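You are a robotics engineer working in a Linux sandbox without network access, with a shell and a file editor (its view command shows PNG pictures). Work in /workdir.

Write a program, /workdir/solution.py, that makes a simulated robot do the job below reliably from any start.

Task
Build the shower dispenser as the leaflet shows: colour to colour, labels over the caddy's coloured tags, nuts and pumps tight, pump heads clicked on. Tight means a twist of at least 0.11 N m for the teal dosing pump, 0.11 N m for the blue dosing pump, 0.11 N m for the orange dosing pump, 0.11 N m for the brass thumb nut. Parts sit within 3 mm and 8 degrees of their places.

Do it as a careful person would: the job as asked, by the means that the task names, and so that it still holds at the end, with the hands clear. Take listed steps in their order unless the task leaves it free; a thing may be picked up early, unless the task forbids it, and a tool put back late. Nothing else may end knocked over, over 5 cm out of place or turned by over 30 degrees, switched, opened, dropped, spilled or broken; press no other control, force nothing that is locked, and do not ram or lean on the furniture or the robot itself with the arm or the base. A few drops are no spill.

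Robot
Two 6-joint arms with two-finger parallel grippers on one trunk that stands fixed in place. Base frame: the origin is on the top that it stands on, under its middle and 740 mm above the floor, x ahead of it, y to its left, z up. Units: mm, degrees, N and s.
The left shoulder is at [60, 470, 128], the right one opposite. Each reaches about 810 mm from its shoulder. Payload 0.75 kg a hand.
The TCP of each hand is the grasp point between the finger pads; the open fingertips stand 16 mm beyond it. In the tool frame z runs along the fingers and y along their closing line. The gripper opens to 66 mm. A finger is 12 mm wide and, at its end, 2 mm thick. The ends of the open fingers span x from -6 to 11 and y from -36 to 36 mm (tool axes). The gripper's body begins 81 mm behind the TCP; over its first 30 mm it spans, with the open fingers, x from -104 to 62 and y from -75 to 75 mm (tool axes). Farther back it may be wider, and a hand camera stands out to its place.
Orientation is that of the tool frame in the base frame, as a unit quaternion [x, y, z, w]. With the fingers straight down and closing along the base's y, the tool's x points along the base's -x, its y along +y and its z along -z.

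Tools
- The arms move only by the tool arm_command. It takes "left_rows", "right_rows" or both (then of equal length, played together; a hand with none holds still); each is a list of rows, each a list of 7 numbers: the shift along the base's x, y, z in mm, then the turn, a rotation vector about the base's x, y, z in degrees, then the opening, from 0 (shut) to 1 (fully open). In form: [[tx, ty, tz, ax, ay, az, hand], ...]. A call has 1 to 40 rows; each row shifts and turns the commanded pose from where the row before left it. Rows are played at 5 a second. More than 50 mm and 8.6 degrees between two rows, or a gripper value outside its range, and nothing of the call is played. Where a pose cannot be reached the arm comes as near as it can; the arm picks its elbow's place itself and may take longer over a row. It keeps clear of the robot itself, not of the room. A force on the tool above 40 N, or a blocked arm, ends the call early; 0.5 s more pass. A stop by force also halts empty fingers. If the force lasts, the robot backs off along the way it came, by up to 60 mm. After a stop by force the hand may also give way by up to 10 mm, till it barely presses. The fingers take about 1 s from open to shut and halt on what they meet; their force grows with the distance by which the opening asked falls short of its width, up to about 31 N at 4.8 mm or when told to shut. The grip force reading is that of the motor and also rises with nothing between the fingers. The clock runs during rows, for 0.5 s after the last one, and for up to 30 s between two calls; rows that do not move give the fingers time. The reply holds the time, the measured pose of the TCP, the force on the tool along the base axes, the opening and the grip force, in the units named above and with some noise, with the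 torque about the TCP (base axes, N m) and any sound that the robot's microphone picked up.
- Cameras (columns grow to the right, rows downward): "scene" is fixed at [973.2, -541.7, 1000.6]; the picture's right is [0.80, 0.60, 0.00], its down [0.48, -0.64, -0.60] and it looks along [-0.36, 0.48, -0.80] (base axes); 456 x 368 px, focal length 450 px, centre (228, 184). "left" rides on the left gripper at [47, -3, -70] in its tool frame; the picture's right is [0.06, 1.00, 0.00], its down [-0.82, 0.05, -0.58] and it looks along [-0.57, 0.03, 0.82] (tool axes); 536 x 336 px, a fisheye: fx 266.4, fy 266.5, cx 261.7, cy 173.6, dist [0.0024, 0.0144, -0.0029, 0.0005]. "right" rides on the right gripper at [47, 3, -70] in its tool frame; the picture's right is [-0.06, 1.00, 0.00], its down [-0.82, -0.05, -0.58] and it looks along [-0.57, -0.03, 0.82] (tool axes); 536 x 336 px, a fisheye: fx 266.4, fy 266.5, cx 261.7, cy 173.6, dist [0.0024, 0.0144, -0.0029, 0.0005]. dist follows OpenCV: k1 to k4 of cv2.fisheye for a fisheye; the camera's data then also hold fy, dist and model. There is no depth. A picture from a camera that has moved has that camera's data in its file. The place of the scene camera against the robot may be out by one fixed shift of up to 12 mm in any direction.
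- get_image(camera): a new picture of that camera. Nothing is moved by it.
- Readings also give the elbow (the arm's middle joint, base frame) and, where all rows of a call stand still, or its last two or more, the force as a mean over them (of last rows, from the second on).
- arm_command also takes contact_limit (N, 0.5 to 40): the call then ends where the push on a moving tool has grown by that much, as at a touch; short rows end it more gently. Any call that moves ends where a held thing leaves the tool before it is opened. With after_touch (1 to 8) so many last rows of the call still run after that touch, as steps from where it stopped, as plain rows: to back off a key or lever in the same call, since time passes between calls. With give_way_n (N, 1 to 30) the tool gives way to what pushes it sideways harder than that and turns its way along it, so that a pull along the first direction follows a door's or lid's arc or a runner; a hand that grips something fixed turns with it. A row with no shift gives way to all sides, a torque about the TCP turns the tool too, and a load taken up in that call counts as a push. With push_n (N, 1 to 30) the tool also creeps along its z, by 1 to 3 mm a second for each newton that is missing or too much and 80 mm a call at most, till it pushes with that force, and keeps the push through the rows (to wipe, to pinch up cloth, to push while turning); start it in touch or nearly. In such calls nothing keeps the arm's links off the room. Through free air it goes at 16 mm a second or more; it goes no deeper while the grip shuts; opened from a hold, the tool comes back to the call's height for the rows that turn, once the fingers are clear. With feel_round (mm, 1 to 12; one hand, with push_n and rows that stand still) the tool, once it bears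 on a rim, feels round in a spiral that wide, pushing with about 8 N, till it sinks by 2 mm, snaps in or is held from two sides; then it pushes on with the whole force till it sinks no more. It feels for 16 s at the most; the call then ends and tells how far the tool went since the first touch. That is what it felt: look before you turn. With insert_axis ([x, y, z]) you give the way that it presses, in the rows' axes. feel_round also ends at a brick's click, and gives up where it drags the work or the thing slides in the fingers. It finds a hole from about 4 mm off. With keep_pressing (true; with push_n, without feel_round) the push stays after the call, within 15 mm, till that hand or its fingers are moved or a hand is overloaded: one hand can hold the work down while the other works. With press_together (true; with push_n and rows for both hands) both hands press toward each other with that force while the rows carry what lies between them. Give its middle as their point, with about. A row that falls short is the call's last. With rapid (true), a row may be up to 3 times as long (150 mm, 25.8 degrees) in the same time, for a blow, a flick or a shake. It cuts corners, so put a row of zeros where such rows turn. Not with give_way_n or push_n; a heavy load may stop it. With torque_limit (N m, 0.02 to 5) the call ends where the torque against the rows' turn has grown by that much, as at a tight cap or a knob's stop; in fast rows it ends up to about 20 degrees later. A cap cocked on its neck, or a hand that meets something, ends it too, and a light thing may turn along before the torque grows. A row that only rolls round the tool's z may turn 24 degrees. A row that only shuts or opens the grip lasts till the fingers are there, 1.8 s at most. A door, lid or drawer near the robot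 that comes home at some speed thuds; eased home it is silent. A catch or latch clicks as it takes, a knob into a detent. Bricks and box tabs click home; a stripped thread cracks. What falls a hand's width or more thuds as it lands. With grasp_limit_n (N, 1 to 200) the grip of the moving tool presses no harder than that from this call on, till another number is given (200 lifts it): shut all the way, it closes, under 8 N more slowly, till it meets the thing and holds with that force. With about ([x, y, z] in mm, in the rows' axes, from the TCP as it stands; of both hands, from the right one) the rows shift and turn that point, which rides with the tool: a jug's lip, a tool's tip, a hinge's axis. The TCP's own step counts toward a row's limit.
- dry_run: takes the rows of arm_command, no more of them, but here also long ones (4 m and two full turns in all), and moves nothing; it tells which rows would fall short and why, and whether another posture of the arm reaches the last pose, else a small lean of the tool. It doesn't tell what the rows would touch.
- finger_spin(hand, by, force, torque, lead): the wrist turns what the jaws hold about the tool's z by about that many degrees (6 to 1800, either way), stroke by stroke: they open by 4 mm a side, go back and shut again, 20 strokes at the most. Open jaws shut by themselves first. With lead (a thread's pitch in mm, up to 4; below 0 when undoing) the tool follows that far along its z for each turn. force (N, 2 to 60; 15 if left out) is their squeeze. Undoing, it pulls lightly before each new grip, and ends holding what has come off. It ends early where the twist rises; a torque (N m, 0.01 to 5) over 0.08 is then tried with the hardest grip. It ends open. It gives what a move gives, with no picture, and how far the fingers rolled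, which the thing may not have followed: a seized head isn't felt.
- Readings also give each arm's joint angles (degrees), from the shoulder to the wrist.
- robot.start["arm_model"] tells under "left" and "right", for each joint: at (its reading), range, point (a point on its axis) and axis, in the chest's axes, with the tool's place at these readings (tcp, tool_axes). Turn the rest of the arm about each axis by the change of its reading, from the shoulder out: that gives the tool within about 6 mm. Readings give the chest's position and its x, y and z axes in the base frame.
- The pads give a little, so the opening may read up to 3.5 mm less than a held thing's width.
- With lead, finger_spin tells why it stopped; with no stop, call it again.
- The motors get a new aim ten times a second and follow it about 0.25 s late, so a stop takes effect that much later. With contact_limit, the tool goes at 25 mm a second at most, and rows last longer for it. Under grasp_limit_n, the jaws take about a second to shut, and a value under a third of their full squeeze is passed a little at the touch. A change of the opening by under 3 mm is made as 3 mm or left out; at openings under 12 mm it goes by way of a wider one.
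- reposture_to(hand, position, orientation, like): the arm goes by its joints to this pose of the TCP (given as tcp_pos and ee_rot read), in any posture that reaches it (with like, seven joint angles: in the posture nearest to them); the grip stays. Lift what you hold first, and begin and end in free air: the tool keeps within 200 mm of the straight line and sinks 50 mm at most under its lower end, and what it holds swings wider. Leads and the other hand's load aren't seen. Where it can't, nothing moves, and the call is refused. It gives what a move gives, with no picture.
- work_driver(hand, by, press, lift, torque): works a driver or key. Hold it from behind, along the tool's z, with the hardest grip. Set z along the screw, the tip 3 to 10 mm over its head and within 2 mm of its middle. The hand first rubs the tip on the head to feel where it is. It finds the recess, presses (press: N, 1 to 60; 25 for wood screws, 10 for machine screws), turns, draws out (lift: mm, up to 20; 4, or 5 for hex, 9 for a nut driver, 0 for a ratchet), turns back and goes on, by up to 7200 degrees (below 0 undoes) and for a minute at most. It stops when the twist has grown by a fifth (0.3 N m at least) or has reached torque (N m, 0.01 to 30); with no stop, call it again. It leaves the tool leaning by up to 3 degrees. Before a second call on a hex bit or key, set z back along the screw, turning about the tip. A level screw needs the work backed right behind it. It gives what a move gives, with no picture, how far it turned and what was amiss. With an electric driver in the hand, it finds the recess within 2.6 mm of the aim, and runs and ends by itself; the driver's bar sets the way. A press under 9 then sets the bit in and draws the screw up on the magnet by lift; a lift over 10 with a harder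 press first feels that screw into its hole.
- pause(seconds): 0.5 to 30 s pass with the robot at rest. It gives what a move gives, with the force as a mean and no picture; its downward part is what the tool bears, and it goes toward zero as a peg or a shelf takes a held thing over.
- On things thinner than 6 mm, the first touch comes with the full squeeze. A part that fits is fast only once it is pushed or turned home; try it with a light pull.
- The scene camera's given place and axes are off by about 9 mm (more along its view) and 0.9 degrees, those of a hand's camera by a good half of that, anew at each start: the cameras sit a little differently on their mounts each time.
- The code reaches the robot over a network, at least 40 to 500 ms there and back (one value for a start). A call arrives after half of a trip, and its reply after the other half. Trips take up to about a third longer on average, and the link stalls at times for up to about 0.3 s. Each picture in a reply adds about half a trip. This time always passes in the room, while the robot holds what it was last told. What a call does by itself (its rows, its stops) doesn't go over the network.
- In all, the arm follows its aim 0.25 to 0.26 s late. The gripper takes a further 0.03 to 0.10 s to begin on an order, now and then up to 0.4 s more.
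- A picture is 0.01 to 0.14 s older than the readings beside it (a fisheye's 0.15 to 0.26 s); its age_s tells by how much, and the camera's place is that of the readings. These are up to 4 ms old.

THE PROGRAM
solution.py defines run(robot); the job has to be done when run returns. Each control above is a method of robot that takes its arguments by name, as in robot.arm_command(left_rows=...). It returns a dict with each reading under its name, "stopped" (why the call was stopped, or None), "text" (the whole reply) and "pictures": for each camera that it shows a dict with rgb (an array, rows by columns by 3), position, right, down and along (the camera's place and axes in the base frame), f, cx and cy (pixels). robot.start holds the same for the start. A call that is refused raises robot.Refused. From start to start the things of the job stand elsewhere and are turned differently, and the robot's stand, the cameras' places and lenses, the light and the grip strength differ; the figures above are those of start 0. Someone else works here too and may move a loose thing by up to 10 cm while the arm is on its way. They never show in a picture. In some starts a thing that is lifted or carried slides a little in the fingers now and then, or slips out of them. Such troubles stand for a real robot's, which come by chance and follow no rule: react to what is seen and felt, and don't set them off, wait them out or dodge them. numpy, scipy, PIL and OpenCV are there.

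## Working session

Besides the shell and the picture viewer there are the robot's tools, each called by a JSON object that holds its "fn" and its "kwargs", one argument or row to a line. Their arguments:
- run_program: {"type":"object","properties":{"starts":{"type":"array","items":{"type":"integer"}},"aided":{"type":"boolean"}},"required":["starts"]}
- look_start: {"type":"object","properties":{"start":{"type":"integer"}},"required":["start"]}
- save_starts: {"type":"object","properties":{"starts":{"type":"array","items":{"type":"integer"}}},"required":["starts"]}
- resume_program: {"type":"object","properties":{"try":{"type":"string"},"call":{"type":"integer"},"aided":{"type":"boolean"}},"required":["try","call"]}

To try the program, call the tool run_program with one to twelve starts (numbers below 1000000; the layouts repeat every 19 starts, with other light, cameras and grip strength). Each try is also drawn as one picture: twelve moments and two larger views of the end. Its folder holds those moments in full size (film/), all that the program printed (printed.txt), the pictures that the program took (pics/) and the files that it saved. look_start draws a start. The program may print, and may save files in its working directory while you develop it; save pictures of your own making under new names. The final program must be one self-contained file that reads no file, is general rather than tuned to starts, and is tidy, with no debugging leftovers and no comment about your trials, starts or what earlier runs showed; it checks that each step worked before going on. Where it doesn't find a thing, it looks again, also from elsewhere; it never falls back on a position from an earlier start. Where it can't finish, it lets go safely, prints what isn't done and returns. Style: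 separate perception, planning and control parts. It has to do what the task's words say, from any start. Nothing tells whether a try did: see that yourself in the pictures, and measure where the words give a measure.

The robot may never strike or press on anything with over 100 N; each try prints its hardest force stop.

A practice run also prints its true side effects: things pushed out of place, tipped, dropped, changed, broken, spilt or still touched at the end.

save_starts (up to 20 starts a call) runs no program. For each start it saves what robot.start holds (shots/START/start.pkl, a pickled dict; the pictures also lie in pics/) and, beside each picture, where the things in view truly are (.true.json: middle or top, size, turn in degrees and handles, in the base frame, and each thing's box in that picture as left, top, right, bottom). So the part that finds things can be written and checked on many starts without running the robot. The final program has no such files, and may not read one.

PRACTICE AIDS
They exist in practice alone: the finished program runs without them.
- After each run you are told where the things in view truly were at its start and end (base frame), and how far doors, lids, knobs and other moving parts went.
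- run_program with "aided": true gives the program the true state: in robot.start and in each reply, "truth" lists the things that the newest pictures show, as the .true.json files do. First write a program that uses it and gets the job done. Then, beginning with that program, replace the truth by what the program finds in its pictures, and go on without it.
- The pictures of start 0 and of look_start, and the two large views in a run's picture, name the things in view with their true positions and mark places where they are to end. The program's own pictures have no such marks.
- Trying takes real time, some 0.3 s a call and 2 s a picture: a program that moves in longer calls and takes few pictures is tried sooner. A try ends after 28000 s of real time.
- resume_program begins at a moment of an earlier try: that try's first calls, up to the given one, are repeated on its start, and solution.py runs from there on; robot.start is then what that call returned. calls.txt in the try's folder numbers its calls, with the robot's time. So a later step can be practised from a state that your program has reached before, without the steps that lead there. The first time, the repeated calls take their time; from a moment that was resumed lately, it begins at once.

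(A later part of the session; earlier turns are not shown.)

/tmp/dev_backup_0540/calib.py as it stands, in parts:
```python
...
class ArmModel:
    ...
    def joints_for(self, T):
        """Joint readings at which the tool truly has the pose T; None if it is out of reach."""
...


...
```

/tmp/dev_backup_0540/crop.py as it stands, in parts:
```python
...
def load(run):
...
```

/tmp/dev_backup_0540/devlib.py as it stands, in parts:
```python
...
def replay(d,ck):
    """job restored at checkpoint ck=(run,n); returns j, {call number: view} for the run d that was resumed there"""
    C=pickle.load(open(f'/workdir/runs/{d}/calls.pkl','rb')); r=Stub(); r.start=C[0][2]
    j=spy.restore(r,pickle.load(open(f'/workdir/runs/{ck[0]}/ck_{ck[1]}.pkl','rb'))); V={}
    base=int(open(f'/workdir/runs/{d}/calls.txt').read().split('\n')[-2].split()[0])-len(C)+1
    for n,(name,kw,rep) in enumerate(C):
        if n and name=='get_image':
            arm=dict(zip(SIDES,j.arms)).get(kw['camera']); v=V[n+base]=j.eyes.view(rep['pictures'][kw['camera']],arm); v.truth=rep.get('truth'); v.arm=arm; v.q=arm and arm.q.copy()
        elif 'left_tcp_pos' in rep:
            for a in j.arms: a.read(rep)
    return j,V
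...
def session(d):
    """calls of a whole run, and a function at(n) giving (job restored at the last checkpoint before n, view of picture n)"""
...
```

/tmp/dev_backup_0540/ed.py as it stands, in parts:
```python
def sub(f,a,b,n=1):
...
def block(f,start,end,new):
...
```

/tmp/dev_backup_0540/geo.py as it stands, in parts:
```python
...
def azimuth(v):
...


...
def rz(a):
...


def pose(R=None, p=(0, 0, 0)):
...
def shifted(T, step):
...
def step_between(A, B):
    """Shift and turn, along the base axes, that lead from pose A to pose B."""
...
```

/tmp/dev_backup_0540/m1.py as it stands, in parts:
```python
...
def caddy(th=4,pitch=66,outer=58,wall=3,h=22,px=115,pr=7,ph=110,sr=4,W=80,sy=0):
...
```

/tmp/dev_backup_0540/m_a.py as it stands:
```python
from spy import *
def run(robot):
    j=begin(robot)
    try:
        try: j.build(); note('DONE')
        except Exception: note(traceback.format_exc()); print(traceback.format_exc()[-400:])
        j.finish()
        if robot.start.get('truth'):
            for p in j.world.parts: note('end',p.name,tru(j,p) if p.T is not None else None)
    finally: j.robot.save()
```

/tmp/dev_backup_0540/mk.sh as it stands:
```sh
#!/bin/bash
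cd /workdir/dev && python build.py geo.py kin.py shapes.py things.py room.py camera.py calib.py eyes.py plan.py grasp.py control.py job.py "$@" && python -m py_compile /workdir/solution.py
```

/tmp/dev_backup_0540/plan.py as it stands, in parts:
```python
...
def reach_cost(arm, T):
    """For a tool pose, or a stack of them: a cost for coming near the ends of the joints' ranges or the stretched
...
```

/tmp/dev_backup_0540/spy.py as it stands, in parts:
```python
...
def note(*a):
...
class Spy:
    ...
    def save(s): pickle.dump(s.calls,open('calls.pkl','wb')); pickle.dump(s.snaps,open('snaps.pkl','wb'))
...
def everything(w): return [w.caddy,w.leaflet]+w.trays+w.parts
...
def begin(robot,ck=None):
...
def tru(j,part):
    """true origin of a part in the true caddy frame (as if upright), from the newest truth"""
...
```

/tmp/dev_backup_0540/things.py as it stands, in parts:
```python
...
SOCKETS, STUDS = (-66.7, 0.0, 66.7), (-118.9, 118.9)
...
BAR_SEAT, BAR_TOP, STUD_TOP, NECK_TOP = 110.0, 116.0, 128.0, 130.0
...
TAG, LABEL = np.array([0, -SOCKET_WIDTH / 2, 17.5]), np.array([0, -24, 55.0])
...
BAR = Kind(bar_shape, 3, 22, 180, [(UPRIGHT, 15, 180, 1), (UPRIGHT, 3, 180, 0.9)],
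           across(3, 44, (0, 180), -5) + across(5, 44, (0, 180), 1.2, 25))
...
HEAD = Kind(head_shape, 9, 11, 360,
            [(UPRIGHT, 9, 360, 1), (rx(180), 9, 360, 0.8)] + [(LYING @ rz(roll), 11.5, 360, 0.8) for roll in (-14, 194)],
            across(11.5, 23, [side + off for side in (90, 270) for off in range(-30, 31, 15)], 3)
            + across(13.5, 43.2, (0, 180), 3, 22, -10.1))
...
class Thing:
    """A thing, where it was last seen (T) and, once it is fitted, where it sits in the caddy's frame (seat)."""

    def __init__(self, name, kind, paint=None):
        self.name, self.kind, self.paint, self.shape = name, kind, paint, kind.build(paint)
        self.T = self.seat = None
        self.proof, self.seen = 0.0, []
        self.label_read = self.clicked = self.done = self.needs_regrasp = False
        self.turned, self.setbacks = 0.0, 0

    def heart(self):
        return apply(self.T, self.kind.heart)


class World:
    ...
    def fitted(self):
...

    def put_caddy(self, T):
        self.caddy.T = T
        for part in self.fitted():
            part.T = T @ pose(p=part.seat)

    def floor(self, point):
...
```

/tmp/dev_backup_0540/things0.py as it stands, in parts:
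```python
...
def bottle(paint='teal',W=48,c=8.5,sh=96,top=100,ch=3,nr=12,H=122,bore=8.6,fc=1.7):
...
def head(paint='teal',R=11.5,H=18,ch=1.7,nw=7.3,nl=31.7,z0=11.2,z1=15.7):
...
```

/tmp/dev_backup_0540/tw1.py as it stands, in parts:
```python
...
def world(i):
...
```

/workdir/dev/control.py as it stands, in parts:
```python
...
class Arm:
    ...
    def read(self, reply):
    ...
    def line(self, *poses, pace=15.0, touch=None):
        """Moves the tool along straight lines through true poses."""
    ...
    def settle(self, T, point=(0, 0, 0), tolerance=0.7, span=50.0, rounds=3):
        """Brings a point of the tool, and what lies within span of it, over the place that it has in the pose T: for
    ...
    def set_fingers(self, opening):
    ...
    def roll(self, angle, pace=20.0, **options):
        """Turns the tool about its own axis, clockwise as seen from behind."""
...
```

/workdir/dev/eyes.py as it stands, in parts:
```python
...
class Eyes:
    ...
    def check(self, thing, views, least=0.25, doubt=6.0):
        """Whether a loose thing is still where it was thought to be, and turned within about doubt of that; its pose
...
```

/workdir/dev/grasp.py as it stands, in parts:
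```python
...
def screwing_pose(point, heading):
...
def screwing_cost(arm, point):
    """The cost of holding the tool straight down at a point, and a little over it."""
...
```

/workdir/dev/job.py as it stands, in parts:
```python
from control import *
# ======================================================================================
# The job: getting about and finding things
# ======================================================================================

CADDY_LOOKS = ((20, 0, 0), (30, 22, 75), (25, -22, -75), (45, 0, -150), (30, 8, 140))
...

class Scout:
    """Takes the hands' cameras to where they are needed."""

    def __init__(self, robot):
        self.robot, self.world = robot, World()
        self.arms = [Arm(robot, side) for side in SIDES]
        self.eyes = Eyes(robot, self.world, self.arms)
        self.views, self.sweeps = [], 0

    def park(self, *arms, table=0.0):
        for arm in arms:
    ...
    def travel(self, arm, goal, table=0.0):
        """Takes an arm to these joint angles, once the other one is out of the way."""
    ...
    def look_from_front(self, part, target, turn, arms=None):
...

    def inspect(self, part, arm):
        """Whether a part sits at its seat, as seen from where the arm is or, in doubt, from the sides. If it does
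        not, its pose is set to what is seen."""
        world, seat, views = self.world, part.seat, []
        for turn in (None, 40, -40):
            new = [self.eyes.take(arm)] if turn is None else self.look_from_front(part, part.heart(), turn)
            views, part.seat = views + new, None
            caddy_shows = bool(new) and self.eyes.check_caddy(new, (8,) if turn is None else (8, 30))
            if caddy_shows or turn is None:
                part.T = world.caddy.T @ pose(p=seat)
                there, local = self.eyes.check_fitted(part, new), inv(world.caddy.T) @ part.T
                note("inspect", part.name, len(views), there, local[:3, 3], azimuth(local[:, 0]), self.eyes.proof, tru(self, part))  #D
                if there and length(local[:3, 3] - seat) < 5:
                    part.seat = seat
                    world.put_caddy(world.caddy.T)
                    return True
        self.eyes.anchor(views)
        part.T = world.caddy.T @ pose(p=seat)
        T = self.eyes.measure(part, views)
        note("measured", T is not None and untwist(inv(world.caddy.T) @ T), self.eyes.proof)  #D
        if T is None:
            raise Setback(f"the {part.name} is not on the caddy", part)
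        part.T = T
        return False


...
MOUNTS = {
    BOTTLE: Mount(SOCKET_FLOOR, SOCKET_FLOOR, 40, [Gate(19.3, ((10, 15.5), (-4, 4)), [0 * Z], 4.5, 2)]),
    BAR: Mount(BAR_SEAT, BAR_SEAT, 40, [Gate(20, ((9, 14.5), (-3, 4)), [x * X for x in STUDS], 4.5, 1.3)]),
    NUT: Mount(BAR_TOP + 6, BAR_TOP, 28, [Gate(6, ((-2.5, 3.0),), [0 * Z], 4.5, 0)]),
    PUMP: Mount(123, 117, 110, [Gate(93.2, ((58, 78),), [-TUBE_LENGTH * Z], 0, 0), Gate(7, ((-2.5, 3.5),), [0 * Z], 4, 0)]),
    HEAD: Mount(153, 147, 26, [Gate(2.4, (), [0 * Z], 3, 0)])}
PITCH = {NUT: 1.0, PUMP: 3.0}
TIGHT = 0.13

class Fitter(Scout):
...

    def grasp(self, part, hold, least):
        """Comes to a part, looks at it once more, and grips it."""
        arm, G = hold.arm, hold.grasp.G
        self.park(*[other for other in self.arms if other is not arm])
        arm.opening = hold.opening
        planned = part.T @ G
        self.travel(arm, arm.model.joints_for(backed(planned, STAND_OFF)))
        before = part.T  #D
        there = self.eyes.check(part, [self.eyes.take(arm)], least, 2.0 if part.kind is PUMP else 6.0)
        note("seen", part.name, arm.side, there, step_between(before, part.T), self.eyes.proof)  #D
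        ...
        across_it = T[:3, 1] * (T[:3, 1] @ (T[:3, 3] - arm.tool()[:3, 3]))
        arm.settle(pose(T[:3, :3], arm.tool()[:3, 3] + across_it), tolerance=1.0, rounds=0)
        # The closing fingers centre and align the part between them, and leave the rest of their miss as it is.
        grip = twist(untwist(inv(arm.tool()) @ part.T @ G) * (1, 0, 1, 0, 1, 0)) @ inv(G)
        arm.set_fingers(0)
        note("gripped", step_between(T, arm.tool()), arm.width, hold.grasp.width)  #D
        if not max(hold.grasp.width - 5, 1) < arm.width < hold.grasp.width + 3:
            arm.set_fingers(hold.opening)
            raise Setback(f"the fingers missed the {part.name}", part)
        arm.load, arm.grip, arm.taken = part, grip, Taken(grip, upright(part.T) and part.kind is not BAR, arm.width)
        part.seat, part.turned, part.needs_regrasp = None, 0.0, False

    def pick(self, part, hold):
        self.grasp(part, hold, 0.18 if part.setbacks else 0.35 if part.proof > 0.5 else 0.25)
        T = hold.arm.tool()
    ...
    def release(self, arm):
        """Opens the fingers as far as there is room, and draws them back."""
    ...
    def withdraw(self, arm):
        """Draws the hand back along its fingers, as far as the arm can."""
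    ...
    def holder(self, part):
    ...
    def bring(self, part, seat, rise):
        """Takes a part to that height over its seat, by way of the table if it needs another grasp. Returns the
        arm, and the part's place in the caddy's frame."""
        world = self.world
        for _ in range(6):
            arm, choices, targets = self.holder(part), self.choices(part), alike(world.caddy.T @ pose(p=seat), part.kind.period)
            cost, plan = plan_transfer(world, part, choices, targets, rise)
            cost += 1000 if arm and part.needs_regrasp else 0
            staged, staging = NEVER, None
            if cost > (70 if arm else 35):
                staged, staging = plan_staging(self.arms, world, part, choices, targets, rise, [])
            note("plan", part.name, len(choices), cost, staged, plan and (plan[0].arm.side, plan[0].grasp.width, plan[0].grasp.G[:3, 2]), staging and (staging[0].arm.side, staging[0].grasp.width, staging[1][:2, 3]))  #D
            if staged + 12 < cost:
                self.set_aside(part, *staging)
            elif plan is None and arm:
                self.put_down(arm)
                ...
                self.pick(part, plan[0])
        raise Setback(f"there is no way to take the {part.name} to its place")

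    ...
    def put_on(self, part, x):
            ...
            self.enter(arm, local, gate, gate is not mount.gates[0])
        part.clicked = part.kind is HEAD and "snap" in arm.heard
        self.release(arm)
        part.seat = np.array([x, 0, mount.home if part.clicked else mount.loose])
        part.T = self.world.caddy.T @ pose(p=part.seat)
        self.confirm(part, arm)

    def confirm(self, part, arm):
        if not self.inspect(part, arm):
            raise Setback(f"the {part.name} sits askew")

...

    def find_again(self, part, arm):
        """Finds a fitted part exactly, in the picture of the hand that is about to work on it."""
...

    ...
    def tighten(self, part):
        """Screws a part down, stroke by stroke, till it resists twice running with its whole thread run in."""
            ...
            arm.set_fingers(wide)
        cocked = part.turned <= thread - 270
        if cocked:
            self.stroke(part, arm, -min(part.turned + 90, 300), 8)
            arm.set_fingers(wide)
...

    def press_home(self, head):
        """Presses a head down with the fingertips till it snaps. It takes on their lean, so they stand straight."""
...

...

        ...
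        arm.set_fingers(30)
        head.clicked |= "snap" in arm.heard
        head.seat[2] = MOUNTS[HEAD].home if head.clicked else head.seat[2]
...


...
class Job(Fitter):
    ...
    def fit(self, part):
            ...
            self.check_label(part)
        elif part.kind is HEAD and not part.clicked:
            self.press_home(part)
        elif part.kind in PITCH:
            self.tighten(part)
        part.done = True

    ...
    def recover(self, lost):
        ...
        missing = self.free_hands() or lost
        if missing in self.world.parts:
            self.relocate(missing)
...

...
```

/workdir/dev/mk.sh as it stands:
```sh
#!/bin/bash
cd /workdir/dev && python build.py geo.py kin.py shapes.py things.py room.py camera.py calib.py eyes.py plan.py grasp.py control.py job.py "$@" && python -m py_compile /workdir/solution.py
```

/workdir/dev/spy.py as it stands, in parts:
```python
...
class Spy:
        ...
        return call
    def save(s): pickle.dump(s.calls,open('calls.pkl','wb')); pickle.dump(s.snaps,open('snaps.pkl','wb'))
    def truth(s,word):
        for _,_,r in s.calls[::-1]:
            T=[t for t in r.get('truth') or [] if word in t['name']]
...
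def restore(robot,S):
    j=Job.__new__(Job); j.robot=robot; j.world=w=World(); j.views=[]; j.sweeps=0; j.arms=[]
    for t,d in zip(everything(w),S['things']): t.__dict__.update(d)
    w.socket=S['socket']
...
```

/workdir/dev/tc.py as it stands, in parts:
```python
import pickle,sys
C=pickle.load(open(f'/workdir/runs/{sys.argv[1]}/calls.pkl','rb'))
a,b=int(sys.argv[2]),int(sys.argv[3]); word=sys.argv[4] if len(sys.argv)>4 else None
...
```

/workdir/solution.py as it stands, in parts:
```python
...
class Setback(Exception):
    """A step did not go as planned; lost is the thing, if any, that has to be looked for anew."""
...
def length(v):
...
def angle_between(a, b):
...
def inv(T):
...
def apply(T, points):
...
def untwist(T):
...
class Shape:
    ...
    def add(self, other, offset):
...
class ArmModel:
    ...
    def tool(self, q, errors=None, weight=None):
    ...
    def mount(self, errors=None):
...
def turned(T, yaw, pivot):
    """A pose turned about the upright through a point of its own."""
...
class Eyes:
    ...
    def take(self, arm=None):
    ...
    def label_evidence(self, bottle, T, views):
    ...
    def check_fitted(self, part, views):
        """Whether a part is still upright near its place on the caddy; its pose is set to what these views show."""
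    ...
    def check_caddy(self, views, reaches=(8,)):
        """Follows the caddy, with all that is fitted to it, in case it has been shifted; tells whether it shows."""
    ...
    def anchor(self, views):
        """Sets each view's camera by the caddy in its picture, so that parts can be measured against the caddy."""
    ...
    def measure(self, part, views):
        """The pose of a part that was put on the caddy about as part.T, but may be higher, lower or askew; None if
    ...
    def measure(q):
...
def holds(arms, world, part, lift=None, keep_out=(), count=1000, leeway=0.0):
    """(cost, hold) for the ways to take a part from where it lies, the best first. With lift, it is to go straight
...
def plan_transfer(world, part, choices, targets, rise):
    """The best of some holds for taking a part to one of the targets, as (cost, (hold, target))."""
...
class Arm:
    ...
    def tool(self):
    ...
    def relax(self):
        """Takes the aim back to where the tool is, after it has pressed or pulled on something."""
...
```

View /tmp/s.png

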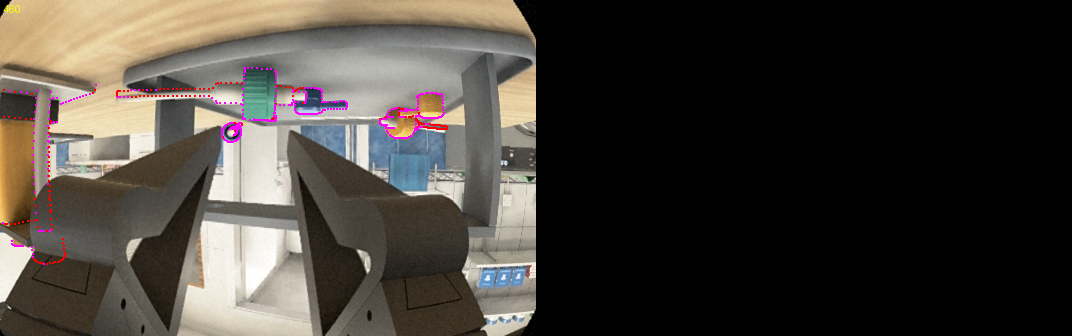

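```bash
cd /workdir/dev; cat > tg10.py <<'EOF'
from devlib import *
import sys
for run in sys.argv[1:]:
    C,at=session(run)
    L=[l for l in open(f'/workdir/runs/{run}/log.txt') if ' seen ' in l and ' pump ' in l and 'head' not in l]
    for l in L[:6]:
        n=int(l.split()[0][1:]); j,v=at(n); p=[p for p in j.world.pumps if p.name in l][0]; T0=p.T.copy(); out=[]
        t=[t for t in v.truth or [] if p.paint+' dosing' in t['name']]
        for doubt in (6,2,0.1):
            p.T=T0; ok=j.eyes.check(p,[v],0.18,doubt); out.append((doubt,step_between(T0,p.T).round(1).tolist(),round(float(j.eyes.proof),2)))
        print(run,n,p.name,'old',round(azimuth(T0[:,2]),1),'true',t and t[0]['yaw']+90,out)
EOF
python tg10.py 027_start11 027_start8 027_start0 | cut -c1-260
```

```text
027_start11 460 teal pump old 66.9 true 67.0 [(6, [2.7, -0.2, -0.1, -1.1, 0.0, 6.5], 0.49), (2, [2.7, -0.4, -0.1, -1.2, -0.0, 6.3], 0.48), (0.1, [0.3, -0.4, 0.9, -0.1, 0.0, 0.0], 0.32)]
027_start11 470 blue pump old -35.3 true 235.0 [(6, [-0.7, -0.1, -0.0, -0.9, -1.1, -0.1], 0.61), (2, [-0.8, -0.0, 0.0, -0.8, -1.0, -0.1], 0.61), (0.1, [-1.5, 0.6, 0.4, -0.0, -0.0, -0.0], 0.6)]
027_start11 485 blue pump old -89.8 true 91.0 [(6, [0.1, -0.6, 0.1, -0.0, -0.1, 0.1], 0.61), (2, [0.1, -0.6, 0.1, -0.0, -0.1, 0.1], 0.61), (0.1, [0.2, -0.5, 0.1, -0.0, -0.0, 0.0], 0.6)]
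027_start11 553 orange pump old -128.6 true 51.0 [(6, [-2.6, -2.3, 1.0, 1.6, -1.1, -2.1], 0.65), (2, [-2.6, -2.3, 1.0, 1.6, -1.1, -2.1], 0.65), (0.1, [0.0, 0.0, 0.0, 0.0, 0.0, 0.0], 0.06)]
027_start8 407 teal pump old -103.1 true 167.0 [(6, [-2.6, 0.6, 1.0, -0.5, -0.2, -0.4], 0.25), (2, [-2.6, 0.6, 1.0, -0.5, -0.2, -0.4], 0.25), (0.1, [-1.9, 0.8, 0.8, -0.1, 0.0, -0.0], 0.29)]
027_start8 418 blue pump old 154.6 true 132.0 [(6, [-1.3, 0.5, 1.0, -0.7, -1.8, -0.2], 0.5), (2, [-1.3, 0.5, 1.0, -0.7, -1.8, -0.2], 0.5), (0.1, [-2.2, 1.2, 0.7, -0.0, -0.1, -0.0], 0.47)]
027_start8 479 orange pump old 134.9 true 134.0 [(6, [0.0, 0.4, 0.2, -0.1, 0.1, -0.1], 0.68), (2, [-0.0, 0.4, 0.2, -0.1, 0.1, -0.1], 0.68), (0.1, [0.1, 0.5, 0.2, -0.0, -0.0, -0.0], 0.68)]
027_start8 546 teal pump old -103.6 true 167.0 [(6, [-3.0, 0.5, 1.1, -0.1, -0.2, -0.6], 0.29), (2, [-2.9, 0.5, 1.1, -0.1, -0.2, -0.6], 0.29), (0.1, [-2.2, 0.5, 0.9, 0.0, -0.0, -0.0], 0.29)]
027_start8 557 teal pump old -103.6 true 167.0 [(6, [-2.7, 0.6, 0.3, -0.1, -0.2, -0.3], 0.3), (2, [-2.7, 0.6, 0.3, -0.1, -0.2, -0.3], 0.3), (0.1, [-2.3, 0.7, 0.2, -0.0, 0.0, -0.0], 0.31)]
027_start8 568 teal pump old -103.6 true 167.0 [(6, [-1.0, 0.3, 0.4, -0.1, -0.1, 0.0], 0.32), (2, [-0.9, 0.3, 0.4, -0.0, -0.1, 0.1], 0.32), (0.1, [-1.0, 0.3, 0.4, -0.0, 0.0, 0.0], 0.32)]
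027_start0 48 blue pump old -165.1 true 177.0 [(6, [-0.4, -0.7, -0.3, -0.3, 0.0, 0.3], 0.52), (2, [-0.4, -0.7, -0.3, -0.3, 0.0, 0.3], 0.52), (0.1, [-0.2, -1.0, -0.3, -0.0, 0.0, 0.1], 0.5)]
027_start0 417 teal pump old -28.2 true 148.0 [(6, [-0.5, -1.8, 0.4, -0.5, -1.0, -1.1], 0.44), (2, [-0.6, -1.8, 0.3, -0.5, -0.9, -1.1], 0.44), (0.1, [-2.6, -2.6, 0.4, -0.0, -0.0, -0.1], 0.18)]
027_start0 433 teal pump old 120.3 true -62.0 [(6, [0.2, -0.0, -0.4, -0.3, -0.0, 0.2], 0.62), (2, [0.2, 0.0, -0.4, -0.3, -0.0, 0.2], 0.62), (0.1, [-0.2, 0.1, -0.5, -0.0, -0.0, 0.0], 0.6)]
027_start0 501 blue pump old 89.4 true 269.0 [(6, [1.7, 3.3, 2.1, 0.5, 0.2, -0.1], 0.38), (2, [1.7, 3.1, 2.0, 0.5, 0.2, -0.1], 0.39), (0.1, [1.8, 2.6, 2.3, 0.1, 0.0, -0.0], 0.38)]
027_start0 570 orange pump old -124.5 true 145.0 [(6, [0.0, -0.5, -1.7, -0.9, 0.8, -0.2], 0.58), (2, [0.1, -0.5, -1.7, -0.8, 0.8, -0.2], 0.58), (0.1, [0.6, -0.0, -1.3, -0.0, 0.0, -0.0], 0.57)]
027_start0 585 orange pump old 89.5 true -39.0 [(6, [0.8, -0.3, 1.3, -1.3, 0.0, 0.3], 0.45), (2, [0.8, -0.4, 1.2, -1.3, 0.0, 0.3], 0.45), (0.1, [0.3, 1.4, 0.9, -0.1, -0.0, 0.0], 0.37)]
```

```bash
cd /workdir/runs; grep -h "inspect" 027_start0/log.txt 027_start8/log.txt 027_start11/log.txt 027_start4/log.txt| cut -c1-150 | sed 's/caddy \[.*//' | grep -E "head|bar"; cd ../dev; cat m_b.py | head -30
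```

```text
#229 inspect locking bar 1 True [1.0 -0.9 107.4] -0.05 0.60 || true [  1.   0. 110.] yaw -180 tilt 0 
#704 inspect teal pump head 1 True [-66.6 1.2 150.3] -14.67 0.46 || true [-68.5   0.5 148. ] yaw -14 tilt 5 
#736 inspect blue pump head 1 True [-0.0 1.3 150.1] 0.22 0.52 || true [  0.7   0.3 147. ] yaw 1 tilt 0 
#767 inspect orange pump head 1 True [66.4 -0.2 147.4] 0.46 0.41 || true [ 65.9  -0.1 147. ] yaw 0 tilt 1 
#211 inspect locking bar 1 True [1.7 1.2 109.0] 0.03 0.60 || true [  1.   1. 110.] yaw 0 tilt 0 
#230 inspect locking bar 1 True [0.5 1.7 108.9] -0.33 0.45 || true [  1.   0. 110.] yaw -180 tilt 0 
#185 inspect locking bar 1 True [-1.7 1.5 111.4] 0.94 0.45 || true [ -0.   2. 119.] yaw 1 tilt 5 
from spy import *
def run(robot):
    j=begin(robot,('021_start15',546)); w=j.world; j.robot.base=555; arm=j.arms[0]; arm.read(robot.start)
    R=lambda:j.robot.calls[-1][2]
    try:
        p=w.heads[2]; x=w.socket[p.paint]
        arm.play([np.r_[0,0,6,0,0,0],np.zeros(6)])
        j.let_go(Hold(arm,Grasp(None,23),0,0),(x,0,153)); note(rel(j,'head')); checkpoint(j,'head on')
        top=p.T[:3,3]+18*Z; arm.opening=6
        T=screwing_pose(top+16*Z,azimuth(top-SHOULDER[arm.side]))@pose(p=-3.5*X)
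        arm.line(shifted(T,14*Z)); arm.line(shifted(T,5*Z)); arm.settle(shifted(T,5*Z)); note(arm.q)
        for k in range(16):
            s=arm.play([np.r_[0,0,-4,0,0,0],np.zeros(6),np.zeros(6)]); note(s,step_between(T,arm.tool()),R().get('left_mean force'),[l for l in R()['text'].split('\n') if l[:4] not in('left','righ','ches','time','trut')],rel(j,'head')[7:45],rel(j,'dosing',False)[7:26])
            if arm.force[2]>33 or s: break
        arm.play([np.r_[0,0,4*k+10,0,0,0],np.zeros(6)]); note(rel(j,'head'))
    except Exception: traceback.print_exc(file=__import__('sys').stdout)
    finally: j.robot.save()
```

```bash
cd /workdir/dev; cat > m_c.py <<'EOF'
from spy import *
def run(robot):
    j=begin(robot,('027_start0',767)); w=j.world
    for a in j.arms: a.read(robot.start)
    R=lambda:j.robot.calls[-1][2]
    try:
        h=w.heads[0]; p=w.pumps[0]
        h.T=h.T@pose(rz(-14)); point=h.T[:3,3]+13*Z
        arm=min(j.arms,key=lambda arm:screwing_cost(arm,point))
        Ts=[screwing_pose(point,azimuth(h.T[:,0])+s)@pose(p=-2*X) for s in (90,270)]
        T=min(Ts,key=lambda T:reach_cost(arm,T)); note(arm.side,[reach_cost(arm,T) for T in Ts])
        arm.opening=38; j.travel(arm,arm.model.joints_for(shifted(T,25*Z)))
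        before=h.T; j.find_again(h,arm); T=shifted(T,(h.T[:3,3]-before[:3,3])*(1,1,0)); note(step_between(before,h.T))
        arm.line(T,pace=6); arm.settle(T); arm.set_fingers(0); note('gripped',arm.width,arm.twist,tru(j,h),tru(j,p))
        for angle in (-4,-4,-4,-4,-4,4,4):
            q=arm.q[5]; s=arm.roll(angle,2,torque_limit=0.12); note('roll',angle,s,arm.q[5]-q,arm.twist,arm.heard,tru(j,h),tru(j,p))
        arm.set_fingers(38); j.withdraw(arm); note(tru(j,h),tru(j,p))
    except Exception: note(traceback.format_exc())
    finally: j.robot.save()
EOF
./mk.sh spy.py m_c.py
```

```text
(no output)
```

{"fn": "resume_program", "kwargs": {
  "try": "027_start0",
  "call": 767,
  "aided": true
}}

```text
start 0: the program ran to its end; ended at 1562 s after 35 calls; force stops 0; side effects: none; picture: runs/028_start0/film.png
truly, at the start (base frame, mm): dispenser caddy middle [489.0, 51.0, 64.0], turned 79.0 degrees; teal pump bottle middle [588.0, -236.0, 65.0], turned 80.0 degrees; blue pump bottle middle [507.0, -221.0, 65.0], turned 80.0 degrees; orange pump bottle middle [427.0, -206.0, 65.0], turned 80.0 degrees; locking bar middle [497.0, -341.0, 19.0], turned 170.0 degrees; teal dosing pump middle [459.0, 558.0, 15.0], turned 58.0 degrees; teal pump head middle [508.0, 314.0, 13.0], turned 92.0 degrees; blue dosing pump middle [414.0, 271.0, 25.0], turned 87.0 degrees; blue pump head middle [464.0, 378.0, 13.0], turned -140.0 degrees; orange dosing pump middle [324.0, 250.0, 15.0], turned 55.0 degrees; orange pump head middle [513.0, 441.0, 13.0], turned -89.0 degrees; brass thumb nut middle [577.0, 342.0, 12.0], turned 92.0 degrees; brass thumb nut middle [574.0, 422.0, 12.0], turned 92.0 degrees; pump parts tray middle [501.0, 380.0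, 49.0], turned 92.0 degrees; dispenser leaflet middle [180.0, 50.0, 133.0], turned 92.0 degrees; pump bottle tray middle [510.0, -273.0, 8.0], turned 80.0 degrees
truly, at the end (base frame, mm): dispenser caddy middle [332.0, 40.0, 64.0], turned 86.0 degrees; teal pump bottle middle [327.0, -26.0, 70.0], turned 85.0 degrees; blue pump bottle middle [332.0, 40.0, 70.0], turned 86.0 degrees; orange pump bottle middle [336.0, 106.0, 70.0], turned 85.0 degrees; locking bar middle [333.0, 41.0, 113.0], turned -94.0 degrees; teal dosing pump middle [327.0, -26.0, 93.0], turned -97.0 degrees; teal pump head middle [337.0, -27.0, 157.0], turned 85.0 degrees; blue dosing pump middle [332.0, 40.0, 93.0], turned -22.0 degrees; blue pump head middle [342.0, 40.0, 156.0], turned 87.0 degrees; orange dosing pump middle [336.0, 106.0, 93.0], turned 116.0 degrees; orange pump head middle [347.0, 105.0, 156.0], turned 86.0 degrees; brass thumb nut middle [324.0, -78.0, 124.0], turned 126.0 degrees; brass thumb nut middle [340.0, 158.0, 124.0], turned 163.0 degrees; dispenser leaflet middle [180.0, 50.0, 133.0], turned 92.0 degrees; pump parts tray middle [502.0, 379.0, 49.0], turned 92.0 degrees; pump bottle tray middle [510.0, -273.0, 8.0], turned 80.0 degrees
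```

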